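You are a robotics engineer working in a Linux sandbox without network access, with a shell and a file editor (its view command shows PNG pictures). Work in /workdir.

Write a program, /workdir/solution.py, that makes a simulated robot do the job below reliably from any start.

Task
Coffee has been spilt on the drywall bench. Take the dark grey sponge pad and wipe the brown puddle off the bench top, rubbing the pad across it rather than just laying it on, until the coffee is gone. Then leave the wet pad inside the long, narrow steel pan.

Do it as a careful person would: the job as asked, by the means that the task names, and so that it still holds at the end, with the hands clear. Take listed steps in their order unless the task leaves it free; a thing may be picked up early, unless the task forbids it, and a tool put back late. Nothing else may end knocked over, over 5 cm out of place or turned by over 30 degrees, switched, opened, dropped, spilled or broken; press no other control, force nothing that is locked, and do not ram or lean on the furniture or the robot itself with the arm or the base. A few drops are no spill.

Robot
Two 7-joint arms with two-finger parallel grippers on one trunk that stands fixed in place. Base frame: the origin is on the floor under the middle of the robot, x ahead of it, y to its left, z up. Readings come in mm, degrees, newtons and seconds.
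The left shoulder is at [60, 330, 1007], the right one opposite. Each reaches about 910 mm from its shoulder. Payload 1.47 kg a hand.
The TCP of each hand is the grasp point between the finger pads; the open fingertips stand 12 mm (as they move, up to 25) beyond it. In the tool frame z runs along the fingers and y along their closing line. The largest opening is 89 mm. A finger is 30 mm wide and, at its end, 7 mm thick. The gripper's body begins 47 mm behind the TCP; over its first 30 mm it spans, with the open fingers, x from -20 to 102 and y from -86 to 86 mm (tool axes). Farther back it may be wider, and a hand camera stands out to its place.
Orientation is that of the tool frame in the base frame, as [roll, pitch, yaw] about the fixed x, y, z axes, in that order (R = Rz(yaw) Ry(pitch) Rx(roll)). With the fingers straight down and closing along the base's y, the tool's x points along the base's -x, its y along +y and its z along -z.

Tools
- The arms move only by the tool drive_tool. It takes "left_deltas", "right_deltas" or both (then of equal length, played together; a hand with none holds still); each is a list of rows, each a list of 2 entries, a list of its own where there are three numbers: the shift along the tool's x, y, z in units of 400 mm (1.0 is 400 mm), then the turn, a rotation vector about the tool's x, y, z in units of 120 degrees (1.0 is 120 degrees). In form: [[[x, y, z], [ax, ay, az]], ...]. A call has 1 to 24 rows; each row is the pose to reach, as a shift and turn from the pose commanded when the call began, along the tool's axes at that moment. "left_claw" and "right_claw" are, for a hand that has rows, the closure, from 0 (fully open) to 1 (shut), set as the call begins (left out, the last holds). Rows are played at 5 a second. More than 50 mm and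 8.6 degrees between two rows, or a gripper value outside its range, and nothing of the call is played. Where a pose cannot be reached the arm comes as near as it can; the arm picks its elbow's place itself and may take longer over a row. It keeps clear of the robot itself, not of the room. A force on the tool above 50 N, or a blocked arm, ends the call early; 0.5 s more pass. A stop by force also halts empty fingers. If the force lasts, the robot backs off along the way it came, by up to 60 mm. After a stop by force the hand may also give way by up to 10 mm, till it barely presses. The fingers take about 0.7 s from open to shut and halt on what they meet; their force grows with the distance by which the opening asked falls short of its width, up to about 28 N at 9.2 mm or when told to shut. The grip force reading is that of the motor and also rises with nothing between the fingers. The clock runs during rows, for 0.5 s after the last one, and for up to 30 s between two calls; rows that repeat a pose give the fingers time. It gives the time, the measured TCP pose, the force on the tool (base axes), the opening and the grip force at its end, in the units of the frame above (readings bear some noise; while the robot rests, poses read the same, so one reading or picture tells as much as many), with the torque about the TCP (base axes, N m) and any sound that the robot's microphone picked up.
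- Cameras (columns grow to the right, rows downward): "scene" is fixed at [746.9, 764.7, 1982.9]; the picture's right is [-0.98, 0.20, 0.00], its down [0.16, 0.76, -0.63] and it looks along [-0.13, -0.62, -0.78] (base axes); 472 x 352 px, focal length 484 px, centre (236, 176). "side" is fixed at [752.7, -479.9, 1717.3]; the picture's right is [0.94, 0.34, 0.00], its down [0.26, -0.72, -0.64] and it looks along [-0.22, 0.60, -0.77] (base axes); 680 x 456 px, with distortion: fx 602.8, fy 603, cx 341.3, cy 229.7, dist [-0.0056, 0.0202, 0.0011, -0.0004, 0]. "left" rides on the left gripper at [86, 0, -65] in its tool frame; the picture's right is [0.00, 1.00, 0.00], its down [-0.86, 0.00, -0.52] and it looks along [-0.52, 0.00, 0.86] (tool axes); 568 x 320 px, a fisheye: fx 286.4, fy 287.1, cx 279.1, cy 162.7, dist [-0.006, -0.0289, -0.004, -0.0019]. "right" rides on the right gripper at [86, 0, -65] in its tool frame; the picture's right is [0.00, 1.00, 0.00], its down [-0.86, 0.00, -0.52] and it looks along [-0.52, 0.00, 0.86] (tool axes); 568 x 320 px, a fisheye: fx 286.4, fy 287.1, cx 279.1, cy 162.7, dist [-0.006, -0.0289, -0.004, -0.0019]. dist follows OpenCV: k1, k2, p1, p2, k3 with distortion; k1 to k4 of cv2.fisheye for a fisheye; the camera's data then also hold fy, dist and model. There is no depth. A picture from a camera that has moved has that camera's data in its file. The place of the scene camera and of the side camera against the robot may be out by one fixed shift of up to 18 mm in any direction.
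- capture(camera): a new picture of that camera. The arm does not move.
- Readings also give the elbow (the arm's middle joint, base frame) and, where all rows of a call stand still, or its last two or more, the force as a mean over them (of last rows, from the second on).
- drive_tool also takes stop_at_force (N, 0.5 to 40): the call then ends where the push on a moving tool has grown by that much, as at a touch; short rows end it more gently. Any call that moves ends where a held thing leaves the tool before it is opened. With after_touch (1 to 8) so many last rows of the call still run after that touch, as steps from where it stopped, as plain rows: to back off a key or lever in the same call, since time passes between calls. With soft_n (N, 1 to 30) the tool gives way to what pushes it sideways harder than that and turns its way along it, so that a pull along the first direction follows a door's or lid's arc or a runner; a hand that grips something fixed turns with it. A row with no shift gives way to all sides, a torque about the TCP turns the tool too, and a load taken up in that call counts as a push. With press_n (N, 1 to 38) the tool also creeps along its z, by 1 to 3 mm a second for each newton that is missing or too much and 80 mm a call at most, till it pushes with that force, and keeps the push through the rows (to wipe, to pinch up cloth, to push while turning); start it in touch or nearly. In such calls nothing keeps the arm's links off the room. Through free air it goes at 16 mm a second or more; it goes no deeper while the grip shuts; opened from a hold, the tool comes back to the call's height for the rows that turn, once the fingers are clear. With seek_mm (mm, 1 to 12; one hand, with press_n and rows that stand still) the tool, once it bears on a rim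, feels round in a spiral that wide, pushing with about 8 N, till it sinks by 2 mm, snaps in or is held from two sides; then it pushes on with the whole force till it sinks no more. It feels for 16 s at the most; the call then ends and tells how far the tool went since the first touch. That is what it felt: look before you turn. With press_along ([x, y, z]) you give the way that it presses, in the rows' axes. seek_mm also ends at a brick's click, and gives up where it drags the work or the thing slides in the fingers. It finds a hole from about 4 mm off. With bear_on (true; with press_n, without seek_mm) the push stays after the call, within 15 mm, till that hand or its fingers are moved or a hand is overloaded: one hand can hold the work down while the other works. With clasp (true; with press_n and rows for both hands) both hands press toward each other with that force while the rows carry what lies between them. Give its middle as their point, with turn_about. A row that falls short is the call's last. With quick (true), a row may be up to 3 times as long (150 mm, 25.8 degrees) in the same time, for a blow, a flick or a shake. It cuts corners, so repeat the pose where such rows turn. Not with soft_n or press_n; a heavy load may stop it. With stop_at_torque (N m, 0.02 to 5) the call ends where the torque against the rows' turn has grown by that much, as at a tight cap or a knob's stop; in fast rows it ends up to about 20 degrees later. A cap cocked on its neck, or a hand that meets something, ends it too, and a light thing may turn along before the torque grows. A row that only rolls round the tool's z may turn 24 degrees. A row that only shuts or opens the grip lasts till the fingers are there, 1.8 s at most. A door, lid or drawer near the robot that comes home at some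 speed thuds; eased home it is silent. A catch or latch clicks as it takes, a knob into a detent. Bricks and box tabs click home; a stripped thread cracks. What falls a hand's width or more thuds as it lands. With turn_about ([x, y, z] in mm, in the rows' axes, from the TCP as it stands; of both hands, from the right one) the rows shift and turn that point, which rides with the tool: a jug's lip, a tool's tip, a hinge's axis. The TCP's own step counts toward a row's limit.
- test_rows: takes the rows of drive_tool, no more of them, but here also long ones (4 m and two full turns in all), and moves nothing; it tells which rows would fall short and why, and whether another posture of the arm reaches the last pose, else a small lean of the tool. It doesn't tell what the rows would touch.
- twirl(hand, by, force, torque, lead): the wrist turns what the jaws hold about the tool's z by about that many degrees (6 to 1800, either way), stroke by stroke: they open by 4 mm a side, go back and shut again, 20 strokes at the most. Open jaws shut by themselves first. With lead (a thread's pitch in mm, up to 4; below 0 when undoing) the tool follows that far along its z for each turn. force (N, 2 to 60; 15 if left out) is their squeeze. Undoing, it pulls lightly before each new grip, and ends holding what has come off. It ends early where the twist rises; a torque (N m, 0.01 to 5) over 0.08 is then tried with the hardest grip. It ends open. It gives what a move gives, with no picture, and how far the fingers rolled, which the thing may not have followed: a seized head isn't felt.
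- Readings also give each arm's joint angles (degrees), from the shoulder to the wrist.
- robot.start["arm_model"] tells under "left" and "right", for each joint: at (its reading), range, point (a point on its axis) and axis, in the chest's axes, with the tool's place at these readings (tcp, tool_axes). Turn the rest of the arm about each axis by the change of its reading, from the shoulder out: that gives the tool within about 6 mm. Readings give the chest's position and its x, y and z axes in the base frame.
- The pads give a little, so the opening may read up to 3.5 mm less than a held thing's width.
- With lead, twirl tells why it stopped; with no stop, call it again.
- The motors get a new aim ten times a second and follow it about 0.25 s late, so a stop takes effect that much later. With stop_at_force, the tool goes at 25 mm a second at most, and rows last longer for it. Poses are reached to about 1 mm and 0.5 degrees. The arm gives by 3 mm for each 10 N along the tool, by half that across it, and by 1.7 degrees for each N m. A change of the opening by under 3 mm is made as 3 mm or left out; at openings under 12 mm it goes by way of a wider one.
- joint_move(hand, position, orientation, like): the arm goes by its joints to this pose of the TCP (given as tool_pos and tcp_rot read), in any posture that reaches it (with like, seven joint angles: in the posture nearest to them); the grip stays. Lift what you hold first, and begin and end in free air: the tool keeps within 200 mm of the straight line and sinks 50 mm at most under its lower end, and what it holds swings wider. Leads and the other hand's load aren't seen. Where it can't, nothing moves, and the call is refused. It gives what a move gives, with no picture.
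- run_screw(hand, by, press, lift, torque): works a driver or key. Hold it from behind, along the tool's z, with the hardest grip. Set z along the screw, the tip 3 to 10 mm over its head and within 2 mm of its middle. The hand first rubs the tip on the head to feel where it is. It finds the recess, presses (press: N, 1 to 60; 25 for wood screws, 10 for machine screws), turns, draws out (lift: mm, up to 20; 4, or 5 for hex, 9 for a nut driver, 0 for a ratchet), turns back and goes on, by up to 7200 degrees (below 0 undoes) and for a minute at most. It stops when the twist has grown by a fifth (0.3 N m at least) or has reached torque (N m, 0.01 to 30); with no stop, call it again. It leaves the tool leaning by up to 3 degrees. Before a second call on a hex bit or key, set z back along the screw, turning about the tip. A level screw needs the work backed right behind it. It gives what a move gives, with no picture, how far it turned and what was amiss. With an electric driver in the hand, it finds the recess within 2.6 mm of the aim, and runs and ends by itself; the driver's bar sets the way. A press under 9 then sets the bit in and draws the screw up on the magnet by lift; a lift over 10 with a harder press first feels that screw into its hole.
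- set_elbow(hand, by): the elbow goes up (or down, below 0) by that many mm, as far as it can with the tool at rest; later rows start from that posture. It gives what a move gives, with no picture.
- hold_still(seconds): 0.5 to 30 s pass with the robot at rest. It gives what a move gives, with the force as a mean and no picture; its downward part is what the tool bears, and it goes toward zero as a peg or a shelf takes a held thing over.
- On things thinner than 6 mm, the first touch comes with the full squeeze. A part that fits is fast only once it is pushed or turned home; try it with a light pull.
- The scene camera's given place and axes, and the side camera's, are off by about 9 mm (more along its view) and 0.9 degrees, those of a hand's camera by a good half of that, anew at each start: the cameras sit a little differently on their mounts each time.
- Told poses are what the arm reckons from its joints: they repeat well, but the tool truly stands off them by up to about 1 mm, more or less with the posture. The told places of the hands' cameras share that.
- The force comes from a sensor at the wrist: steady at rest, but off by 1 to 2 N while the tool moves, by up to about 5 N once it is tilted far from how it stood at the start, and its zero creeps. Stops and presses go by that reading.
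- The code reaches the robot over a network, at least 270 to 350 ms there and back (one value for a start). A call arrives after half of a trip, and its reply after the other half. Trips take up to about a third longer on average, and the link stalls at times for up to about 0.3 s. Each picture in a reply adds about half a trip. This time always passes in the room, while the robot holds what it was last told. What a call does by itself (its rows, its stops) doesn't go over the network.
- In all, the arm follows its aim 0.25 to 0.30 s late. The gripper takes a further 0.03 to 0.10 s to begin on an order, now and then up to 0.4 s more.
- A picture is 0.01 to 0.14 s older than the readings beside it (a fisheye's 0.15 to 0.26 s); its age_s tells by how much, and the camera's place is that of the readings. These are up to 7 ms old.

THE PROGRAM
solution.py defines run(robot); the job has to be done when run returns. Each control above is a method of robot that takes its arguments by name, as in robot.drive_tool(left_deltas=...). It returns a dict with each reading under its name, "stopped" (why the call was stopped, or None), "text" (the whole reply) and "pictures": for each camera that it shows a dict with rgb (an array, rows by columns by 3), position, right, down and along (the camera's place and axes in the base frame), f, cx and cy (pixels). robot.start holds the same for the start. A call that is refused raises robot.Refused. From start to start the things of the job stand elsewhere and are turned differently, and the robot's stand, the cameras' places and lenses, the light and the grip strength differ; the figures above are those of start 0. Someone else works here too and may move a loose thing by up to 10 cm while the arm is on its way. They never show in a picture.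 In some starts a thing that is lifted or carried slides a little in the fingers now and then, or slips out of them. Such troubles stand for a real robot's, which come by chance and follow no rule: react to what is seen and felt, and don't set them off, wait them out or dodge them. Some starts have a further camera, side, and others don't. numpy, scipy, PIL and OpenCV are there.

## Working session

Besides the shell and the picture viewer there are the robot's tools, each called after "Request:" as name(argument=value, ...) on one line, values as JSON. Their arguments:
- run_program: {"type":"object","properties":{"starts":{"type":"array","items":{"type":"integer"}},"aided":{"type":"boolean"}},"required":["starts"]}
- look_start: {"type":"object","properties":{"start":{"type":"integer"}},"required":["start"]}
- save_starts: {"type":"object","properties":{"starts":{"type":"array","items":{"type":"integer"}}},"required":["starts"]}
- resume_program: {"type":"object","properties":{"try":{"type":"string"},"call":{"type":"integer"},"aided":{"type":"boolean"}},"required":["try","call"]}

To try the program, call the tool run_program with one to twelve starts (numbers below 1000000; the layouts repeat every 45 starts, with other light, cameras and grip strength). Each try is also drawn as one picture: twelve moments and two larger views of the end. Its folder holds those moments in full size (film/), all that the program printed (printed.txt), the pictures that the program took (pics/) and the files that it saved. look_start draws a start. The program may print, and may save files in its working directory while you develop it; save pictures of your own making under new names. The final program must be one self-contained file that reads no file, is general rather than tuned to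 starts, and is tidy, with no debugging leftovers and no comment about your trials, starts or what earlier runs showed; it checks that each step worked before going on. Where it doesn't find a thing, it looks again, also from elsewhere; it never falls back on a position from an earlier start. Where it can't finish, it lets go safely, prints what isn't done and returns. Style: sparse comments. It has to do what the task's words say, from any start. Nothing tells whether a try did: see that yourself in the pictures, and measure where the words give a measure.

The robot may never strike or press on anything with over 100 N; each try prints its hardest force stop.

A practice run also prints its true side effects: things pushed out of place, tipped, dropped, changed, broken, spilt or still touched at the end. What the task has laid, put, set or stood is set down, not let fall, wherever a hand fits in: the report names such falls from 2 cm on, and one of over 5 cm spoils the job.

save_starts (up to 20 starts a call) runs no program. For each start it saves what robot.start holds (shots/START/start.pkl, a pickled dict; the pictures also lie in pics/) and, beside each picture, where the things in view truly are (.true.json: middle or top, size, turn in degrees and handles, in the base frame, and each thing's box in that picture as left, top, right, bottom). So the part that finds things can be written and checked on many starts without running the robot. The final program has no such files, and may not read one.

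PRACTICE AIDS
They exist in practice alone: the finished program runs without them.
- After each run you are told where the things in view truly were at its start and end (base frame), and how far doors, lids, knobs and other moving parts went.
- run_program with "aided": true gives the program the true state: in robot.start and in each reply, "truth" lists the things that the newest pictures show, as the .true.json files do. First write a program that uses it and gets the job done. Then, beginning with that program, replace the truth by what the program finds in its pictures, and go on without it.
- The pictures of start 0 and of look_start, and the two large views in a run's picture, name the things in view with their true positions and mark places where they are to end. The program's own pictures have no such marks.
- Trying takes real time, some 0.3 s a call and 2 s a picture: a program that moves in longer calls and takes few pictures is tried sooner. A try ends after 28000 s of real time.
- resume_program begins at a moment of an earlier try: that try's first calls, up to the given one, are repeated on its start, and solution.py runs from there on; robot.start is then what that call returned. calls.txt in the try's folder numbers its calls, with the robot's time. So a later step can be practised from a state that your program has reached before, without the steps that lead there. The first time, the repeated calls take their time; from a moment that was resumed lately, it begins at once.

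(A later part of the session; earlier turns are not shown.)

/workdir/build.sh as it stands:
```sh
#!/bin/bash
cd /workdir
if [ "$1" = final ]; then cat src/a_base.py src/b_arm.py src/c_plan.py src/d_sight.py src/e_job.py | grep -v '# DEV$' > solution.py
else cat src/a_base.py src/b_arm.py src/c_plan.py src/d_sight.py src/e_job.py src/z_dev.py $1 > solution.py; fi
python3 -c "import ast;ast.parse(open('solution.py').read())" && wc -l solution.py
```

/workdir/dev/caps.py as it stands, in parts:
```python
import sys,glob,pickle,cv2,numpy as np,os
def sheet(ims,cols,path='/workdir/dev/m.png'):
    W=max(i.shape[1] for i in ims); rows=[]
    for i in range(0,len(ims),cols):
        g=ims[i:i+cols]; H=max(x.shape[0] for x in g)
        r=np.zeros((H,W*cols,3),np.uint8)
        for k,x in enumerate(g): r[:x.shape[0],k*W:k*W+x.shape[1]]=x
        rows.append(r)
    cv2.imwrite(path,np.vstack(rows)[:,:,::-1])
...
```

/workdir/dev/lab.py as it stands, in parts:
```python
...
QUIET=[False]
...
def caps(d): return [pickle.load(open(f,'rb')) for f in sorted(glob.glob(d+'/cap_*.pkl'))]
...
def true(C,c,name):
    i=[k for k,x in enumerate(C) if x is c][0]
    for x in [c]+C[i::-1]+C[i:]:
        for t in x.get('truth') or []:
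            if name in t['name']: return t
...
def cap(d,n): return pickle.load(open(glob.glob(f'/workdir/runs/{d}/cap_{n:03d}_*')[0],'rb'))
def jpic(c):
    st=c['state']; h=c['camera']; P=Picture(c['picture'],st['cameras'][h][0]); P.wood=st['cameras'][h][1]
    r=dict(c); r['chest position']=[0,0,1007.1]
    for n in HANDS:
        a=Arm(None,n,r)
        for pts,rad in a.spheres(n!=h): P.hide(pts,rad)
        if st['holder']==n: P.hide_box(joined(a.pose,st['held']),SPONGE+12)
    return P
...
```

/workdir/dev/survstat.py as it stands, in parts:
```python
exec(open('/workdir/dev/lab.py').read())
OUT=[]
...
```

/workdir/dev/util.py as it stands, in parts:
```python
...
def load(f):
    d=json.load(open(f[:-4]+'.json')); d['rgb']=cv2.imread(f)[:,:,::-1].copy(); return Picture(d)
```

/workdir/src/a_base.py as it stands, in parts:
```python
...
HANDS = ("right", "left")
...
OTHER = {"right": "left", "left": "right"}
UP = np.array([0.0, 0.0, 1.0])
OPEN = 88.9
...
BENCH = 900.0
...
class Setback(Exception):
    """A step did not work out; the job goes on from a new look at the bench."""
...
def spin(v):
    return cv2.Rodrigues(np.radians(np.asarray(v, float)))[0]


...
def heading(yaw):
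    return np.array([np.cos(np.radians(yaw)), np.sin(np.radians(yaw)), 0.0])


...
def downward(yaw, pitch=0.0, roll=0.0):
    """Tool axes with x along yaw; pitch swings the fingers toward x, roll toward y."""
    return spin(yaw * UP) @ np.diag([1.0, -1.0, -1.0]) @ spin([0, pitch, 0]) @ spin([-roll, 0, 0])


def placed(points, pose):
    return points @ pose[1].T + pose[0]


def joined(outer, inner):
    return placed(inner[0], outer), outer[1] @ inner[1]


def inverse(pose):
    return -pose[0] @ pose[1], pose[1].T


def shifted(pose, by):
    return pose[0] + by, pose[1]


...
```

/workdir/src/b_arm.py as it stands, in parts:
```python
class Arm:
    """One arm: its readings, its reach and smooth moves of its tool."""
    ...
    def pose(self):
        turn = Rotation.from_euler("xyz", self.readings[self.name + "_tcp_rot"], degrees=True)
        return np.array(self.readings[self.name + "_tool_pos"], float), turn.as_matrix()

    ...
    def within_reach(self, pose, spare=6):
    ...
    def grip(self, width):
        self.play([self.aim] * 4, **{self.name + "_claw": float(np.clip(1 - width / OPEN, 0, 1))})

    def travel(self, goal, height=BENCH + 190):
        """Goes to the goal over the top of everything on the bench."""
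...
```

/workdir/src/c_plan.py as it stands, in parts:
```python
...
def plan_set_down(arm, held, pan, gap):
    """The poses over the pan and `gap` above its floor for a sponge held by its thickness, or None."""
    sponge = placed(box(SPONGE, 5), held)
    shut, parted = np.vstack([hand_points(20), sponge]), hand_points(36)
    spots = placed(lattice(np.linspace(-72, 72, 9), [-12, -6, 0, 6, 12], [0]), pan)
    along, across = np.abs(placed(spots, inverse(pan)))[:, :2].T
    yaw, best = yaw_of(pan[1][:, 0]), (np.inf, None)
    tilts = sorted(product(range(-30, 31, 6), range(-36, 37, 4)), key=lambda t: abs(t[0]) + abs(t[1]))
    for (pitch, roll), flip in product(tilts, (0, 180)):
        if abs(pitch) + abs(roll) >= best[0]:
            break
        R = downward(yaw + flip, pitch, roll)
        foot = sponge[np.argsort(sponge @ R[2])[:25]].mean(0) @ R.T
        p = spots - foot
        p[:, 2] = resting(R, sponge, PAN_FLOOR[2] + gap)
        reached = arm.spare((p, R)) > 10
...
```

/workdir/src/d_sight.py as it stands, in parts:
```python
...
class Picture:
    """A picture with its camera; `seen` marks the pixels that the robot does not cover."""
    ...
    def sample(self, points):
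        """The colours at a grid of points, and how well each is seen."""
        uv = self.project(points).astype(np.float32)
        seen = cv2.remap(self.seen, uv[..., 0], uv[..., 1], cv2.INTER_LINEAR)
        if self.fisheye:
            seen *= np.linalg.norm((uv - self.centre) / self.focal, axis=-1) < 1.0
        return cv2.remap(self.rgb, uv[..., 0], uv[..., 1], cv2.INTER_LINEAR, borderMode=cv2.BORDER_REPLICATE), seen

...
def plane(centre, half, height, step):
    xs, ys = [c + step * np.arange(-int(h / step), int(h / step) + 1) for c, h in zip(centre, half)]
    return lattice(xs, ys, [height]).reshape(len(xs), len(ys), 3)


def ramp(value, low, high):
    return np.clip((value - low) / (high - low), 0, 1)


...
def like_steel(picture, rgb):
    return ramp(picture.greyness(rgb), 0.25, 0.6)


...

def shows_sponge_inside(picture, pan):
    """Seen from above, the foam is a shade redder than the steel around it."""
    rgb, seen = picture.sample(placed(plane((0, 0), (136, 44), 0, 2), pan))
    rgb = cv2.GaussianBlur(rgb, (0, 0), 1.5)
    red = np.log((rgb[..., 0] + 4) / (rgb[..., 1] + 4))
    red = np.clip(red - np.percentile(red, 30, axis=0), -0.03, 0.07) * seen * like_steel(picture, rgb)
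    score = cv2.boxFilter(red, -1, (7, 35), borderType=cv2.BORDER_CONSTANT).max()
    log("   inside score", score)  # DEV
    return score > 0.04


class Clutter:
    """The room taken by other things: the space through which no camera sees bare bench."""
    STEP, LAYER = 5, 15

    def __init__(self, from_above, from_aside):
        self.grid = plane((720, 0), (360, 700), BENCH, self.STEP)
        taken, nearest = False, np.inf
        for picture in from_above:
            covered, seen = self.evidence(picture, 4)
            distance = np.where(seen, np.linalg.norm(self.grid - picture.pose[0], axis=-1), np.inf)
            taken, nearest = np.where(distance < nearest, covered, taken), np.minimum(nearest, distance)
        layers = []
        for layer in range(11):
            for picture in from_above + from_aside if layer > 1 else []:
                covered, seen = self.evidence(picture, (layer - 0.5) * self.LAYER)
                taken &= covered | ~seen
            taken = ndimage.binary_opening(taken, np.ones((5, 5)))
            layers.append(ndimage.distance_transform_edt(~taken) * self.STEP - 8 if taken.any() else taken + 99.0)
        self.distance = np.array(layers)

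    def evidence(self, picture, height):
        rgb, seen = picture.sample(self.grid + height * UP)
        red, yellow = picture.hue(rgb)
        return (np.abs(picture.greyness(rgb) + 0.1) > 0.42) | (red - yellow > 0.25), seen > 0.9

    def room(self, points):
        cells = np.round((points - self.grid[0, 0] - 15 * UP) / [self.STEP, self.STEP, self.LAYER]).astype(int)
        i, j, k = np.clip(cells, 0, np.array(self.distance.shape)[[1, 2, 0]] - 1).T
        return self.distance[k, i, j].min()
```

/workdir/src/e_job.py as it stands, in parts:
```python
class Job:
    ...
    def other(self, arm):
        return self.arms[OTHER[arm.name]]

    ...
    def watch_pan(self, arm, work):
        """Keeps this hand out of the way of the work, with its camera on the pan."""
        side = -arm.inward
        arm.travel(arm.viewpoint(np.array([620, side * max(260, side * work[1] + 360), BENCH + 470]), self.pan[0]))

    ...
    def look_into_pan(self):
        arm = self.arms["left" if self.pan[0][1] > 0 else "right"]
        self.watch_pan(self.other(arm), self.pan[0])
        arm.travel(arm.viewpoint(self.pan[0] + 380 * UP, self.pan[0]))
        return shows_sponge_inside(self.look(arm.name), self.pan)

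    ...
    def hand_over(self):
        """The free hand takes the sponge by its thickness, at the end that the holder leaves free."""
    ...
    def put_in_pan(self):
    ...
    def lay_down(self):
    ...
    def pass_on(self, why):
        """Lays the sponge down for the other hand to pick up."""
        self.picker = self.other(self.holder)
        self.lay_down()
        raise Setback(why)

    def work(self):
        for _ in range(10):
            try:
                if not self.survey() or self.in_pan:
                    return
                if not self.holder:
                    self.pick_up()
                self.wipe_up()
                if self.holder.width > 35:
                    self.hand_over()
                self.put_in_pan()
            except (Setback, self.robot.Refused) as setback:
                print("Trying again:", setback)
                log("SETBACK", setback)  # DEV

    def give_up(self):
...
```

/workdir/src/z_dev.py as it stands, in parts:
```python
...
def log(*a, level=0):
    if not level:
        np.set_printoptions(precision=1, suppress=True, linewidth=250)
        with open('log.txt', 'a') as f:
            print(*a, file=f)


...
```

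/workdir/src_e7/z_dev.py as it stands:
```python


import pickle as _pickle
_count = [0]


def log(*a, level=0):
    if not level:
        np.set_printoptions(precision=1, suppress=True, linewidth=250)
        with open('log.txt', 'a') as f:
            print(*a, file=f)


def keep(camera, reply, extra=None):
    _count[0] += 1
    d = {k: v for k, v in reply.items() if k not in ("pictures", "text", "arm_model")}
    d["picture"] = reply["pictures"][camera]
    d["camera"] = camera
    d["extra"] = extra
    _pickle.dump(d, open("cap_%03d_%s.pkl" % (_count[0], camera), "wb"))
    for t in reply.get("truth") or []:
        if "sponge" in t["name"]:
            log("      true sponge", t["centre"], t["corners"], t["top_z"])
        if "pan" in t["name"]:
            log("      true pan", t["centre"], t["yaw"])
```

View /workdir/runs/016_start53/film.png

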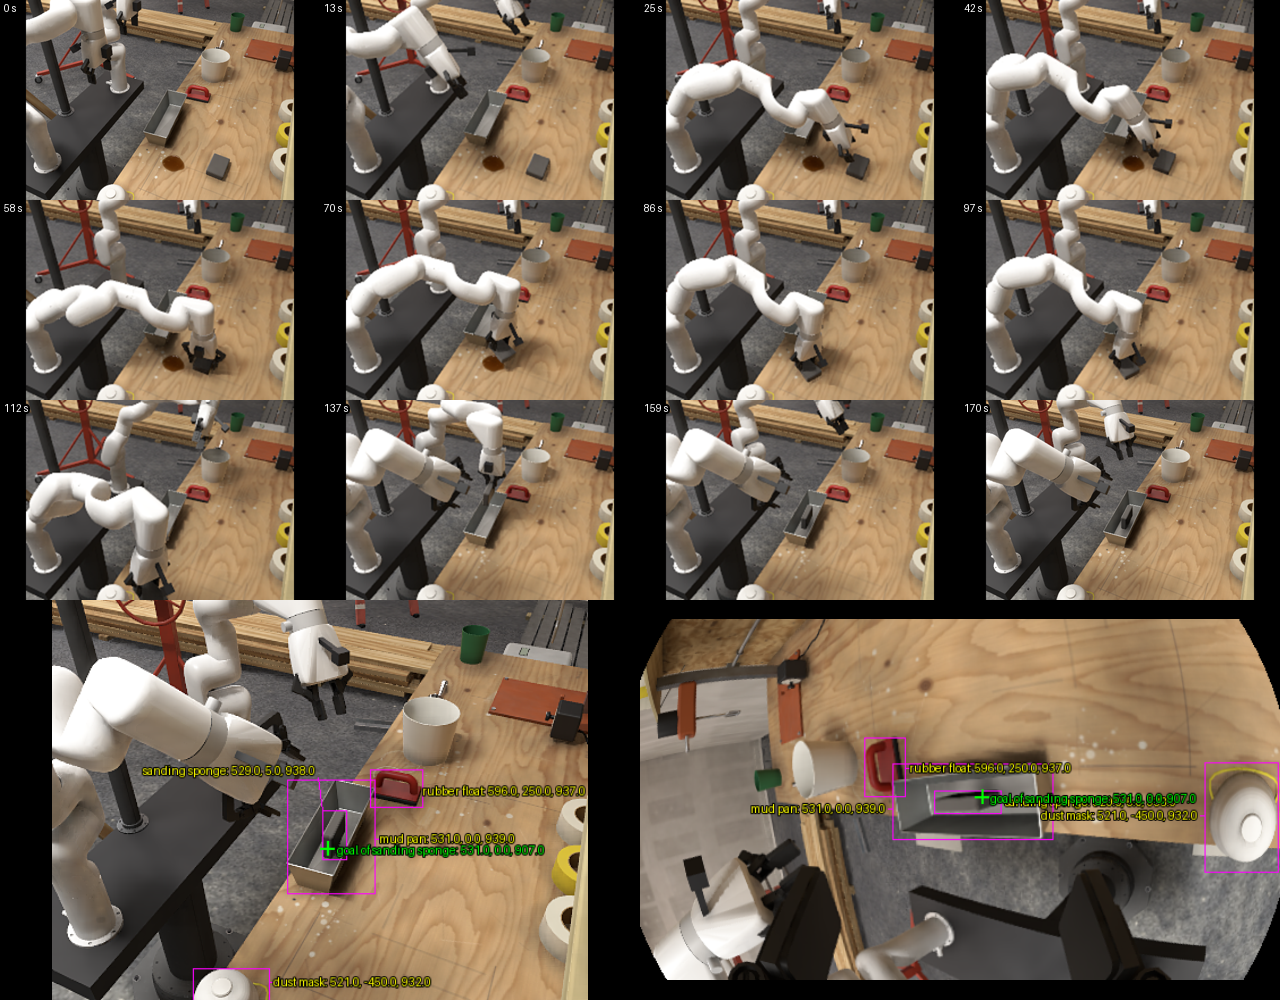

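```bash
cd /workdir && python3 - <<'E'
p='src/e_job.py'; s=open(p).read()
s=s.replace("""                self.put_in_pan()
            except""","""                self.put_in_pan()
                self.in_pan = self.look_into_pan()
                if self.in_pan:
                    return
            except""")
open(p,'w').write(s)
E
cat > dev/faults.py <<'E'


_run = run
FAULTS = {(754, 181): "drop_lift", (760, 90): "drop_wipe", (754, 126): "drop_aside", (586, 20): "drop_handed", (690, 68): "drop_over",
          (736, 181): "pan_off", (743, 121): "sponge_off", (770, 242): "partial", (709, 109): "on_edge", (718, 194): "pass_wipe",
          (781, 184): "pass_pan", (531, 0): "drop_aside"}


def once(name, before=None, after=None, cls=None):
    cls = cls or Job
    original, done = getattr(cls, name), []

    def patched(self, *a, **k):
        first = not done
        done.append(1)
        if first and before:
            log("FAULT before", name)
            before(self)
        out = original(self, *a, **k)
        if first and after:
            log("FAULT after", name)
            after(self)
        return out
    setattr(cls, name, patched)


def drop(job):
    w = job.holder.width
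    job.holder.grip(OPEN)
    job.holder.grip(50 if w > 35 else 18)


def inject(fault):
    if fault == "drop_lift":
        once("wipe", before=drop)
    if fault == "drop_wipe":
        state = {}
        once("wipe", before=lambda job: state.update(job=job))
        move = Arm.move

        def patched(self, *goals, **k):
            if len(goals) > 6 and "hit" not in state:
                state["hit"] = 1
                move(self, *goals[:1], **k)
                log("FAULT in wipe")
                self.grip(OPEN)
                move(self, shifted(self.aim, 40 * UP), step=15)
                self.grip(50)
                return True
            return move(self, *goals, **k)
        Arm.move = patched
    if fault == "drop_aside":
        once("hand_over", before=drop)
    if fault == "drop_handed":
        once("put_in_pan", before=drop)
    if fault == "drop_over":
        def high(job):
            over, down = plan_set_down(job.holder, job.held, job.pan, 0)
            job.watch_pan(job.other(job.holder), job.pan[0])
            job.holder.travel(job.holder.within_reach(shifted(over, 60 * UP)))
            drop(job)
        once("put_in_pan", before=high)
    if fault == "pan_off":
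        def off(job):
            job.pan = job.pan[0] + [-50, 45, 0], spin(12 * UP) @ job.pan[1]
        once("put_in_pan", before=off)
    if fault == "sponge_off":
        def off(job):
            job.sponge = shifted(job.sponge, np.array([-50, -65, 0]))
        once("pick_up", before=off)
    if fault == "partial":
        def off(job):
            job.coffee = job.coffee + [0, -110]
        once("wipe", before=off)
    if fault == "on_edge":
        def down(job):
            job.lay_down()
            raise Setback("injected")
        once("put_in_pan", before=down)
    if fault == "edge_wipe":
        def down(job):
            job.hand_over()
            job.lay_down()
            raise Setback("injected")
        once("wipe", before=down)
    if fault == "pass_wipe":
        once("wipe", before=lambda job: job.pass_on("injected"))
    if fault == "pass_pan":
        once("put_in_pan", before=lambda job: job.pass_on("injected"))


def run(robot):
    pan = [t["centre"] for t in robot.start["truth"] if "pan" in t["name"]][0]
    key = min(FAULTS, key=lambda k: np.hypot(k[0] - pan[0], k[1] - pan[1]))
    print("fault:", FAULTS[key])
    inject(FAULTS[key])
    _run(robot)
E
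./build.sh dev/faults.py
```

```text
1104 solution.py
```

Request:
run_program(starts=[46,50,51,52,54,56,57,58,61,64,47,53], aided=true)

```text
start 46: the program ran to its end; ended at 179 s after 78 calls; force stops 0; side effects: none; picture: runs/017_start46/film.png
truly, at the start (base frame, mm): sanding sponge middle [766.0, -150.0, 913.0]; mud pan middle [754.0, 181.0, 939.0], turned -71.0 degrees; rubber float middle [546.0, 250.0, 937.0], turned 5.0 degrees
truly, at the end (base frame, mm): sanding sponge middle [733.0, 255.0, 938.0]; mud pan middle [754.0, 181.0, 939.0], turned -71.0 degrees; rubber float middle [546.0, 250.0, 937.0], turned 5.0 degrees; abrasive box middle [1012.0, 199.0, 1537.0], turned -90.0 degrees; joint compound tub middle [566.0, 470.0, 970.0], turned -90.0 degrees; abrasive box middle [1009.0, 200.0, 1572.0], turned -88.0 degrees; abrasive box middle [1013.0, 51.0, 1537.0], turned -91.0 degrees; abrasive box middle [1011.0, 348.0, 1537.0], turned -88.0 degrees; dust mask middle [672.0, -450.0, 932.0], turned -90.0 degrees
fault: drop_lift
Trying again: the sponge is not in the fingers

start 50: the program ran to its end; ended at 180 s after 85 calls; force stops 0; side effects: none; picture: runs/017_start50/film.png
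truly, at the start (base frame, mm): sanding sponge middle [766.0, -200.0, 913.0]; mud pan middle [760.0, 90.0, 939.0], turned 91.0 degrees; rubber float middle [546.0, 200.0, 937.0], turned 5.0 degrees
truly, at the end (base frame, mm): sanding sponge middle [760.0, 129.0, 938.0]; mud pan middle [760.0, 90.0, 939.0], turned 91.0 degrees; rubber float middle [546.0, 200.0, 937.0], turned 5.0 degrees; abrasive box middle [1012.0, 149.0, 1537.0], turned -90.0 degrees; abrasive box middle [1013.0, 1.0, 1537.0], turned -91.0 degrees; abrasive box middle [1009.0, 150.0, 1572.0], turned -88.0 degrees
fault: drop_wipe
Trying again: the sponge is not in the fingers

start 51: the program ran to its end; ended at 174 s after 78 calls; force stops 0; side effects: none; picture: runs/017_start51/film.png
truly, at the start (base frame, mm): sanding sponge middle [766.0, -100.0, 913.0]; mud pan middle [754.0, 126.0, 939.0], turned -101.0 degrees
truly, at the end (base frame, mm): sanding sponge middle [759.0, 124.0, 938.0]; mud pan middle [754.0, 126.0, 939.0], turned -101.0 degrees; rubber float middle [546.0, 300.0, 937.0], turned 5.0 degrees; abrasive box middle [1013.0, 101.0, 1537.0], turned -91.0 degrees; abrasive box middle [1012.0, 249.0, 1537.0], turned -90.0 degrees; abrasive box middle [1011.0, 99.0, 1572.0], turned -88.0 degrees
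fault: drop_aside
Trying again: the sponge is not in the fingers

start 52: the program ran to its end; ended at 146 s after 61 calls; force stops 0; side effects: none; picture: runs/017_start52/film.png
truly, at the start (base frame, mm): sanding sponge middle [766.0, -150.0, 913.0]; mud pan middle [586.0, 20.0, 939.0], turned 24.0 degrees; rubber float middle [546.0, 250.0, 937.0], turned 5.0 degrees
truly, at the end (base frame, mm): sanding sponge middle [571.0, 10.0, 938.0]; mud pan middle [586.0, 20.0, 939.0], turned 24.0 degrees; rubber float middle [546.0, 250.0, 937.0], turned 5.0 degrees; dust mask middle [619.0, -450.0, 932.0], turned -90.0 degrees
fault: drop_handed
Trying again: the sponge is not in the fingers

start 54: the program ran to its end; ended at 134 s after 56 calls; force stops 0; side effects: none; picture: runs/017_start54/film.png
truly, at the start (base frame, mm): sanding sponge middle [766.0, -150.0, 913.0]; mud pan middle [690.0, 68.0, 939.0], turned -165.0 degrees; rubber float middle [546.0, 250.0, 937.0], turned 5.0 degrees
truly, at the end (base frame, mm): sanding sponge middle [657.0, 81.0, 938.0]; mud pan middle [690.0, 68.0, 939.0], turned -165.0 degrees; rubber float middle [546.0, 250.0, 937.0], turned 5.0 degrees; dust mask middle [645.0, -450.0, 932.0], turned -90.0 degrees
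fault: drop_over
Trying again: the sponge is not in the fingers

start 56: the program ran to its end; ended at 157 s after 65 calls; force stops 0; side effects: none; picture: runs/017_start56/film.png
truly, at the start (base frame, mm): sanding sponge middle [766.0, -150.0, 913.0]; mud pan middle [736.0, 181.0, 939.0], turned -98.0 degrees; rubber float middle [546.0, 250.0, 937.0], turned 5.0 degrees
truly, at the end (base frame, mm): sanding sponge middle [736.0, 180.0, 938.0]; mud pan middle [736.0, 181.0, 939.0], turned -98.0 degrees; rubber float middle [546.0, 250.0, 937.0], turned 5.0 degrees; abrasive box middle [1012.0, 199.0, 1537.0], turned -90.0 degrees; joint compound tub middle [566.0, 470.0, 970.0], turned -90.0 degrees; abrasive box middle [1013.0, 51.0, 1537.0], turned -91.0 degrees; abrasive box middle [1009.0, 200.0, 1572.0], turned -88.0 degrees; dust mask middle [599.0, -450.0, 932.0], turned -90.0 degrees; abrasive box middle [1011.0, 348.0, 1537.0], turned -88.0 degrees
fault: pan_off
Trying again: the pan is not where it was

start 57: the program ran to its end; ended at 138 s after 60 calls; force stops 0; side effects: none; picture: runs/017_start57/film.png
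truly, at the start (base frame, mm): sanding sponge middle [766.0, -150.0, 913.0]; mud pan middle [743.0, 121.0, 939.0], turned -81.0 degrees; rubber float middle [546.0, 250.0, 937.0], turned 5.0 degrees
truly, at the end (base frame, mm): sanding sponge middle [737.0, 175.0, 938.0]; mud pan middle [743.0, 121.0, 939.0], turned -81.0 degrees; rubber float middle [546.0, 250.0, 937.0], turned 5.0 degrees; abrasive box middle [1012.0, 199.0, 1537.0], turned -90.0 degrees; abrasive box middle [1013.0, 51.0, 1537.0], turned -91.0 degrees; dust mask middle [601.0, -450.0, 932.0], turned -90.0 degrees; abrasive box middle [1009.0, 200.0, 1572.0], turned -88.0 degrees
fault: sponge_off

start 58: the program ran to its end; ended at 188 s after 72 calls; force stops 0; side effects: none; picture: runs/017_start58/film.png
truly, at the start (base frame, mm): sanding sponge middle [766.0, -150.0, 913.0]; mud pan middle [770.0, 242.0, 939.0], turned 111.0 degrees; rubber float middle [546.0, 250.0, 937.0], turned 5.0 degrees
truly, at the end (base frame, mm): sanding sponge middle [747.0, 309.0, 938.0]; mud pan middle [770.0, 242.0, 939.0], turned 111.0 degrees; rubber float middle [546.0, 250.0, 937.0], turned 5.0 degrees; joint compound tub middle [566.0, 470.0, 970.0], turned -90.0 degrees; abrasive box middle [1012.0, 199.0, 1537.0], turned -90.0 degrees; abrasive box middle [1011.0, 348.0, 1537.0], turned -88.0 degrees; abrasive box middle [1009.0, 200.0, 1572.0], turned -88.0 degrees; abrasive box middle [1009.0, 352.0, 1572.0], turned -91.0 degrees; joint tape roll middle [1014.0, 298.0, 926.0], turned -91.0 degrees
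truly, parts that move: mud mixer speed dial turns from 0 (shut) to 120 (open) degrees: 0 at the start, 0 to 0 on the way, 0 at the end
fault: partial

start 61: the program ran to its end; ended at 179 s after 79 calls; force stops 0; side effects: none; picture: runs/017_start61/film.png
truly, at the start (base frame, mm): sanding sponge middle [766.0, -100.0, 913.0]; mud pan middle [709.0, 109.0, 939.0], turned -13.0 degrees; rubber float middle [546.0, 300.0, 937.0], turned 5.0 degrees
truly, at the end (base frame, mm): sanding sponge middle [691.0, 124.0, 938.0]; mud pan middle [709.0, 109.0, 939.0], turned -13.0 degrees; rubber float middle [546.0, 300.0, 937.0], turned 5.0 degrees; dust mask middle [674.0, -400.0, 932.0], turned -90.0 degrees; abrasive box middle [1013.0, 101.0, 1537.0], turned -91.0 degrees
fault: on_edge
Trying again: injected

start 64: the program ran to its end; ended at 172 s after 78 calls; force stops 0; side effects: none; picture: runs/017_start64/film.png
truly, at the start (base frame, mm): sanding sponge middle [766.0, -100.0, 913.0]; mud pan middle [718.0, 194.0, 939.0], turned 100.0 degrees; rubber float middle [546.0, 300.0, 937.0], turned 5.0 degrees
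truly, at the end (base frame, mm): sanding sponge middle [731.0, 164.0, 938.0]; mud pan middle [718.0, 194.0, 939.0], turned 100.0 degrees; rubber float middle [546.0, 300.0, 937.0], turned 5.0 degrees; dust mask middle [566.0, -342.0, 932.0], turned -90.0 degrees; abrasive box middle [1012.0, 249.0, 1537.0], turned -90.0 degrees; joint compound tub middle [566.0, 520.0, 970.0], turned -90.0 degrees
fault: pass_wipe
Trying again: injected

start 47: the program ran to its end; ended at 200 s after 92 calls; force stops 0; side effects: none; picture: runs/017_start47/film.png
truly, at the start (base frame, mm): sanding sponge middle [816.0, -100.0, 913.0]; mud pan middle [781.0, 184.0, 939.0], turned 103.0 degrees; dust mask middle [562.0, -400.0, 932.0], turned -90.0 degrees
truly, at the end (base frame, mm): sanding sponge middle [796.0, 159.0, 938.0]; mud pan middle [781.0, 184.0, 939.0], turned 103.0 degrees; rubber float middle [596.0, 300.0, 937.0], turned 5.0 degrees; dust mask middle [562.0, -400.0, 932.0], turned -90.0 degrees; abrasive box middle [1062.0, 249.0, 1537.0], turned -90.0 degrees; abrasive box middle [1063.0, 101.0, 1537.0], turned -91.0 degrees
fault: pass_pan
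Trying again: injected

start 53: the program ran to its end; ended at 200 s after 91 calls; force stops 0; side effects: none; picture: runs/017_start53/film.png
truly, at the start (base frame, mm): sanding sponge middle [816.0, -150.0, 913.0]; mud pan middle [531.0, 0.0, 939.0], turned -86.0 degrees; dust mask middle [521.0, -450.0, 932.0], turned -90.0 degrees
truly, at the end (base frame, mm): sanding sponge middle [528.0, 9.0, 938.0]; mud pan middle [531.0, 0.0, 939.0], turned -86.0 degrees; dust mask middle [521.0, -450.0, 932.0], turned -90.0 degrees; rubber float middle [596.0, 250.0, 937.0], turned 5.0 degrees
fault: drop_aside
Trying again: the sponge is not in the fingers
```

```bash
cd /workdir && grep -nE "FAULT|remains|SETBACK|inside|pick " runs/017_start58/log.txt runs/017_start52/log.txt runs/017_start50/log.txt runs/017_start54/log.txt runs/017_start47/log.txt| cut -c1-260; grep -h "inside" runs/017*/log.txt
```

```text
runs/017_start58/log.txt:24:pick right room grasp
runs/017_start58/log.txt:47:FAULT before wipe
runs/017_start58/log.txt:66:   look 16 left wipe_up.remains
runs/017_start58/log.txt:68:   remains [(array([ 601.7, -192.5]), 3525.75)]
runs/017_start58/log.txt:86:   look 19 left wipe_up.remains
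runs/017_start58/log.txt:88:   remains []
runs/017_start58/log.txt:119:   inside score 0.059967645
runs/017_start52/log.txt:24:pick right room grasp
runs/017_start52/log.txt:64:   look 16 left wipe_up.remains
runs/017_start52/log.txt:66:   remains []
runs/017_start52/log.txt:75:FAULT before put_in_pan
runs/017_start52/log.txt:81:SETBACK the sponge is not in the fingers
runs/017_start52/log.txt:96:   inside score 0.038745288
runs/017_start52/log.txt:110:   inside score 0.044058066
runs/017_start50/log.txt:24:pick right room grasp
runs/017_start50/log.txt:47:FAULT before wipe
runs/017_start50/log.txt:58:FAULT in wipe
runs/017_start50/log.txt:63:SETBACK the sponge is not in the fingers
runs/017_start50/log.txt:78:pick right room grasp
runs/017_start50/log.txt:119:   look 27 left wipe_up.remains
runs/017_start50/log.txt:121:   remains []
runs/017_start50/log.txt:152:   inside score 0.06883745
runs/017_start54/log.txt:24:pick right room grasp
runs/017_start54/log.txt:64:   look 16 left wipe_up.remains
runs/017_start54/log.txt:66:   remains []
runs/017_start54/log.txt:75:FAULT before put_in_pan
runs/017_start54/log.txt:83:SETBACK the sponge is not in the fingers
runs/017_start54/log.txt:98:   inside score 0.06480224
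runs/017_start47/log.txt:24:pick right room pull
runs/017_start47/log.txt:48:pick right room grasp
runs/017_start47/log.txt:88:   look 20 left wipe_up.remains
runs/017_start47/log.txt:90:   remains []
runs/017_start47/log.txt:99:FAULT before put_in_pan
runs/017_start47/log.txt:105:SETBACK injected
runs/017_start47/log.txt:120:pick right room grasp
runs/017_start47/log.txt:166:   inside score 0.0685099
   inside score 0.06467687
   inside score 0.0685099
   inside score 0.06883745
   inside score 0.06379339
   inside score 0.038745288
   inside score 0.044058066
   inside score 0.058663223
   inside score 0.06480224
   inside score 0.06671689
   inside score 0.06999855
   inside score 0.059967645
   inside score 0.06995605
   inside score 0.06491889
```

View /workdir/runs/017_start58/film.png

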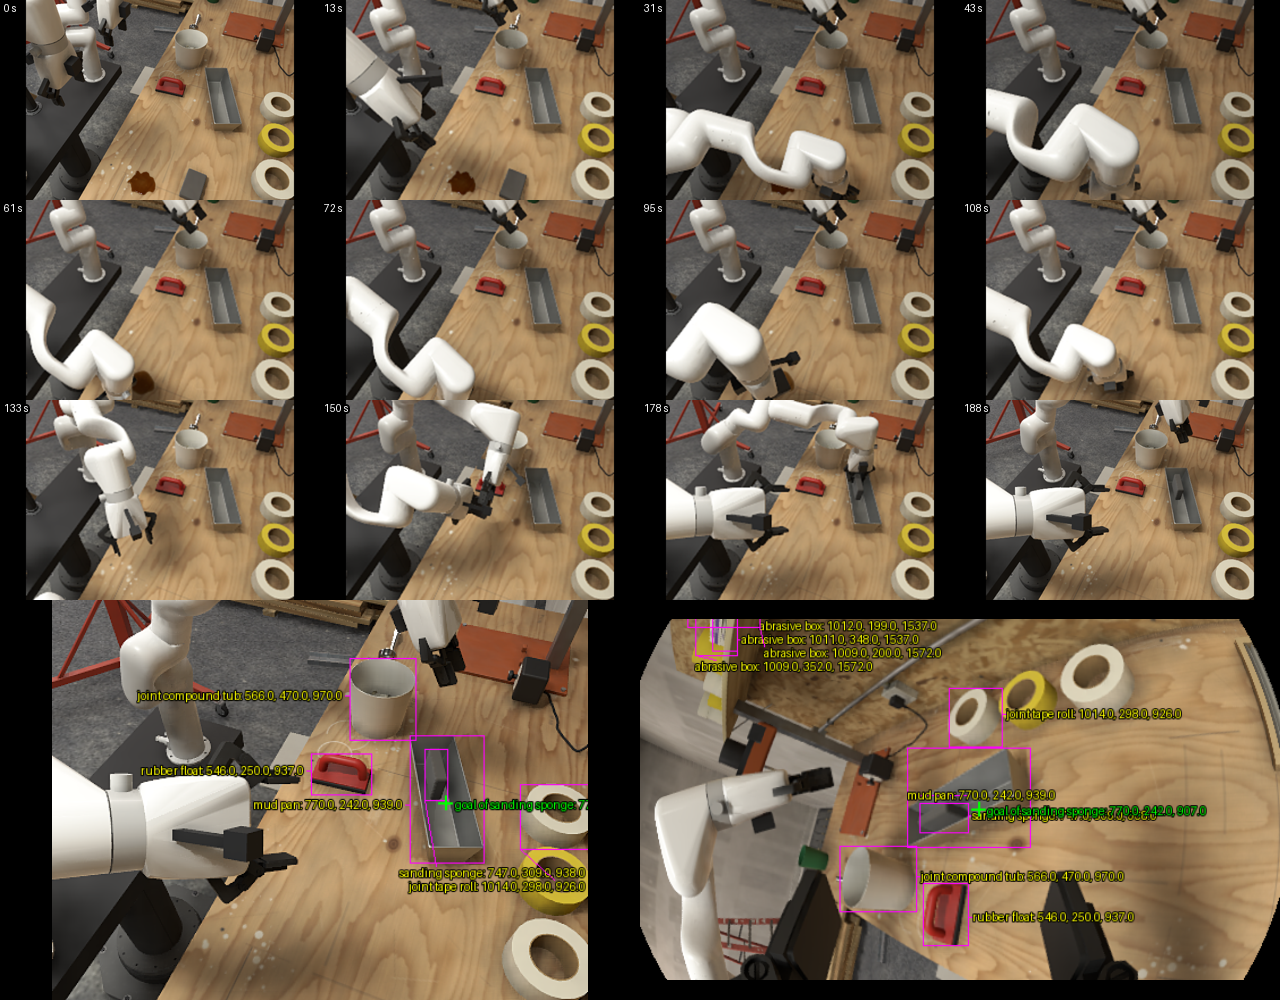

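```bash
cd /workdir && cat > dev/inpan.py <<'E'
exec(open('/workdir/dev/lab.py').read())
QUIET[0]=True
ims=[]
for d in sorted(glob.glob('runs/01[67]_*')):
    for c in caps(d):
        if c['extra'] and 'look_into_pan' in c['extra']:
            P=jpic(c); pan=c['state']['pan']
            rgb,seen=P.sample(placed(plane((0,0),(170,64),0,1),pan))
            im=np.clip(rgb*1.5*(0.5+0.5*seen[...,None]),0,255).astype(np.uint8).transpose(1,0,2).copy()
            cv2.putText(im,d[5:],(2,12),0,0.4,(255,255,0))
            ims.append(im)
rows=[np.hstack(ims[i:i+4]+[ims[0]*0]*(4-len(ims[i:i+4]))) for i in range(0,len(ims),4)]
cv2.imwrite('dev/m.png',np.vstack(rows)[...,::-1])
E
python3 dev/inpan.py
```

```text
(no output)
```

View /workdir/dev/m.png

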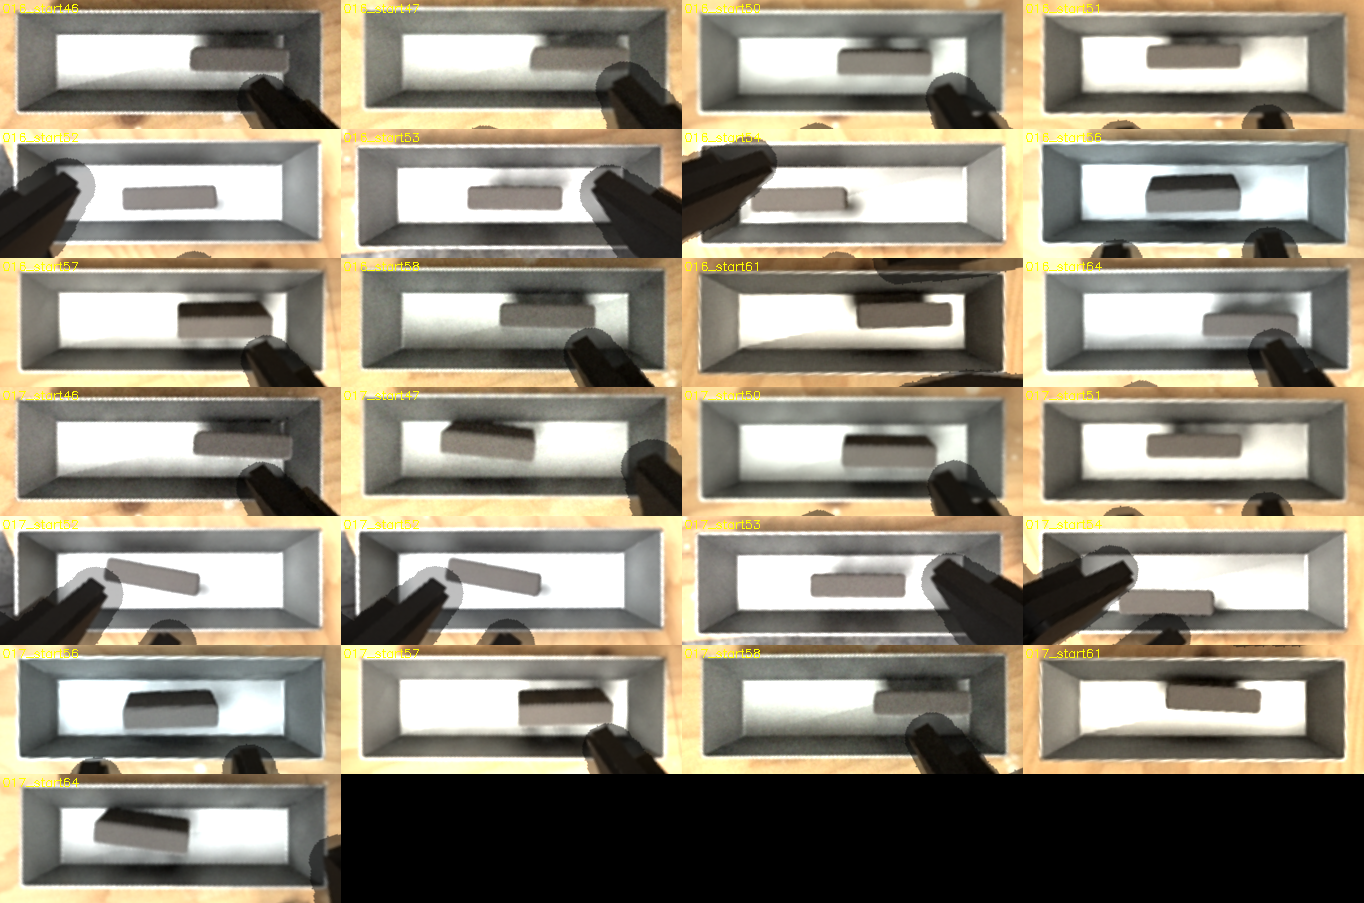

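```bash
cd /workdir && cat > dev/inpan2.py <<'E'
exec(open('/workdir/dev/lab.py').read())
QUIET[0]=True
D=[]
for d in sorted(glob.glob('runs/01[3-7]_*')):
    C=caps(d)
    for c in C:
        if c['camera'] not in HANDS or 'state' not in c or c['state']['pan'] is None: continue
        pan=c['state']['pan']; P=jpic(c)
        t=true(C,c,'pan')
        if np.hypot(*(np.array(t['centre'])-pan[0])[:2])>12: continue
        v=P.pose[0]-pan[0]; ang=np.degrees(np.arctan2(np.hypot(*v[:2]),v[2]))
        across=np.degrees(np.arctan2(abs(v@pan[1][:,1]),v[2]))
        if ang>28 or across>14 or v[2]<250: continue
        s=true(C,c,'sponge'); q=placed(np.array(s['centre']),inverse(pan))
        inside=abs(q[0])<140 and abs(q[1])<40 and s['centre'][2]<950
        rgb,seen=P.sample(placed(plane((0,0),(136,30),-30,2),pan))
        if seen.mean()<0.8: continue
        D.append((d,c['extra'],inside,ang,P,pan))
pickle.dump([(d,e,i,a,P.__dict__,pan) for d,e,i,a,P,pan in D],open('dev/inpan.pkl','wb'))
print(len(D),sum(x[2] for x in D))
E
python3 dev/inpan2.py
cat > dev/inpan3.py <<'E'
exec(open('/workdir/dev/lab.py').read())
D=pickle.load(open('dev/inpan.pkl','rb'))
def mk(d):
    P=Picture.__new__(Picture); P.__dict__.update(d); return P
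def feats(picture,pan):
    rgb, seen = picture.sample(placed(plane((0, 0), (136, 44), 0, 2), pan))
    rgb = cv2.GaussianBlur(rgb, (0, 0), 1.5)
    red = np.log((rgb[..., 0] + 4) / (rgb[..., 1] + 4))
    red = np.clip(red - np.percentile(red, 30, axis=0), -0.03, 0.07) * seen * like_steel(picture, rgb)
    old = cv2.boxFilter(red, -1, (7, 35), borderType=cv2.BORDER_CONSTANT).max()
    rgb, seen = picture.sample(placed(plane((0, 0), (130, 32), -40, 2), pan))
    rgb = cv2.GaussianBlur(rgb, (0, 0), 1.5)
    light=np.log(rgb.mean(-1)+4)
    dark=np.clip(np.percentile(light,80,axis=0)-light,0,0.7)*seen
    red = np.log((rgb[..., 0] + 4) / (rgb[..., 1] + 4))
    red = np.clip(red - np.percentile(red, 30, axis=0), -0.03, 0.07)*seen
    f=lambda x: cv2.boxFilter(x.astype(np.float32), -1, (7, 35), borderType=cv2.BORDER_CONSTANT).max()
    return old,f(dark),f(red),f(np.minimum(dark/0.5,red/0.05).clip(0,1))
for lab in (True,False):
    F=np.array([feats(mk(P),pan) for d,e,i,a,P,pan in D if i==lab])
    np.set_printoptions(precision=3)
    print(lab,len(F)); print(np.percentile(F,[0,2,10,50,90,98,100],axis=0))
F=np.array([feats(mk(P),pan) for d,e,i,a,P,pan in D if 'look_into' in e]); print(np.percentile(F,[0,10,50,100],axis=0))
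E
python3 dev/inpan3.py
```

```text
42 23
True 23
[[0.039 0.697 0.04  0.792]
 [0.041 0.698 0.041 0.829]
 [0.047 0.7   0.048 0.907]
 [0.065 0.7   0.066 1.   ]
 [0.07  0.7   0.07  1.   ]
 [0.07  0.7   0.07  1.   ]
 [0.07  0.7   0.07  1.   ]]
False 19
[[0.006 0.129 0.003 0.062]
 [0.006 0.129 0.004 0.064]
 [0.006 0.134 0.004 0.069]
 [0.02  0.163 0.008 0.142]
 [0.022 0.231 0.011 0.204]
 [0.023 0.231 0.014 0.212]
 [0.023 0.231 0.015 0.215]]
[[0.039 0.697 0.04  0.792]
 [0.047 0.7   0.048 0.907]
 [0.065 0.7   0.066 1.   ]
 [0.07  0.7   0.07  1.   ]]
```

```bash
cd /workdir && python3 - <<'E'
p='src/d_sight.py'; s=open(p).read()
a=s.index('def shows_sponge_inside'); b=s.index('class Clutter')
s=s[:a]+'''def shows_sponge_inside(picture, pan):
    """Seen from above, the foam is darker and a shade redder than the pan's floor."""
    rgb, seen = picture.sample(placed(plane((0, 0), (130, 32), -40, 2), pan))
    rgb = cv2.GaussianBlur(rgb, (0, 0), 1.5) + 4
    light, red = np.log(rgb.mean(-1)), np.log(rgb[..., 0] / rgb[..., 1])
    darker = ramp(np.percentile(light, 80, axis=0) - light, 0, 0.5)
    redder = ramp(red - np.percentile(red, 30, axis=0), 0, 0.05)
    score = ndimage.uniform_filter(seen * np.minimum(darker, redder), (35, 7), mode="constant").max()
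    log("   inside score", score)  # DEV
    return score > 0.5


'''+s[b:]
open(p,'w').write(s)
E
cat > dev/inpan4.py <<'E'
exec(open('/workdir/dev/lab.py').read())
D=pickle.load(open('dev/inpan.pkl','rb'))
S=[]
def log(*a,**k): S.append(a[1])
def mk(d):
    P=Picture.__new__(Picture); P.__dict__.update(d); return P
for lab in (True,False):
    S.clear()
    for d,e,i,a,P,pan in D:
        if i==lab: shows_sponge_inside(mk(P),pan)
    print(lab,min(S),max(S))
E
python3 dev/inpan4.py
cat > dev/cover.py <<'E'
exec(open('/workdir/dev/lab.py').read())
QUIET[0]=True
from multiprocessing import Pool
pans={}
for d in sorted(glob.glob('runs/01[3-7]_*')):
    c=cap(d[5:],1)
    C=[c,cap(d[5:],2)]
    for x in C:
        for t in x.get('truth') or []:
            if 'pan' in t['name']: pans[tuple(np.round(t['centre'][:2]))]=t['yaw']
print(len(pans))
r=dict(c); r['chest position']=[0,0,1007.1]
held={}
for g in HANDS:
    giver=Arm(None,g,r)
    shown = np.array([570, -10 * giver.inward, BENCH + 200]), downward(0, 0, -45 * giver.inward)
    take = joined(shown, (np.array([32, -33 * giver.inward, 0]), spin([-90 * giver.inward, 0, 0])))
    held[OTHER[g]]=joined(inverse(take), shown)
def test(a):
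    xy,yaw=a
    pan=np.r_[xy,978],spin(yaw*UP); out=[]
    for h in ('left','right'):
        arm=Arm(None,h,r)
        out.append(next((gap for gap in (0,15,35) if plan_set_down(arm,held[h],pan,gap)),None))
        if out[-1] is not None: break
    return out
rng=np.random.default_rng(0); J=[]
for xy,yaw in pans.items():
    for k in range(4):
        J.append((np.array(xy)+rng.uniform(60,100)*heading(rng.uniform(-90,90))[:2],yaw+rng.uniform(-15,15)))
t=time.time()
with Pool(os.cpu_count()) as p: R=p.map(test,J)
print(time.time()-t,os.cpu_count())
from collections import Counter
print(Counter(map(tuple,R)))
for (xy,yaw),o in zip(J,R):
    if o[0]!=0: print(xy,round(yaw%180),o)
E
python3 dev/cover.py
```

```text
True 0.7915638 1.0
False 0.062390584 0.21476807
26
23.298430919647217 2
Counter({(0,): 99, (None, None): 3, (None, 0): 1, (15,): 1})
[927.2 134.7] 90 [None, None]
[902.6 -18.4] 16 [None, None]
[868.1 -18.8] 173 [None, 0]
[878.3 -50.2] 12 [None, None]
[874.2  50.6] 73 [15]
```

```bash
cd /workdir && sed -i 's/product(range(-30, 31, 6), range(-36, 37, 4))/product(range(-42, 43, 6), range(-36, 37, 4))/' src/c_plan.py && python3 dev/cover.py; nproc
```

```text
26
25.80142879486084 2
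Counter({(0,): 102, (35,): 1, (15,): 1})
[927.2 134.7] 90 [35]
[874.2  50.6] 73 [15]
2
```

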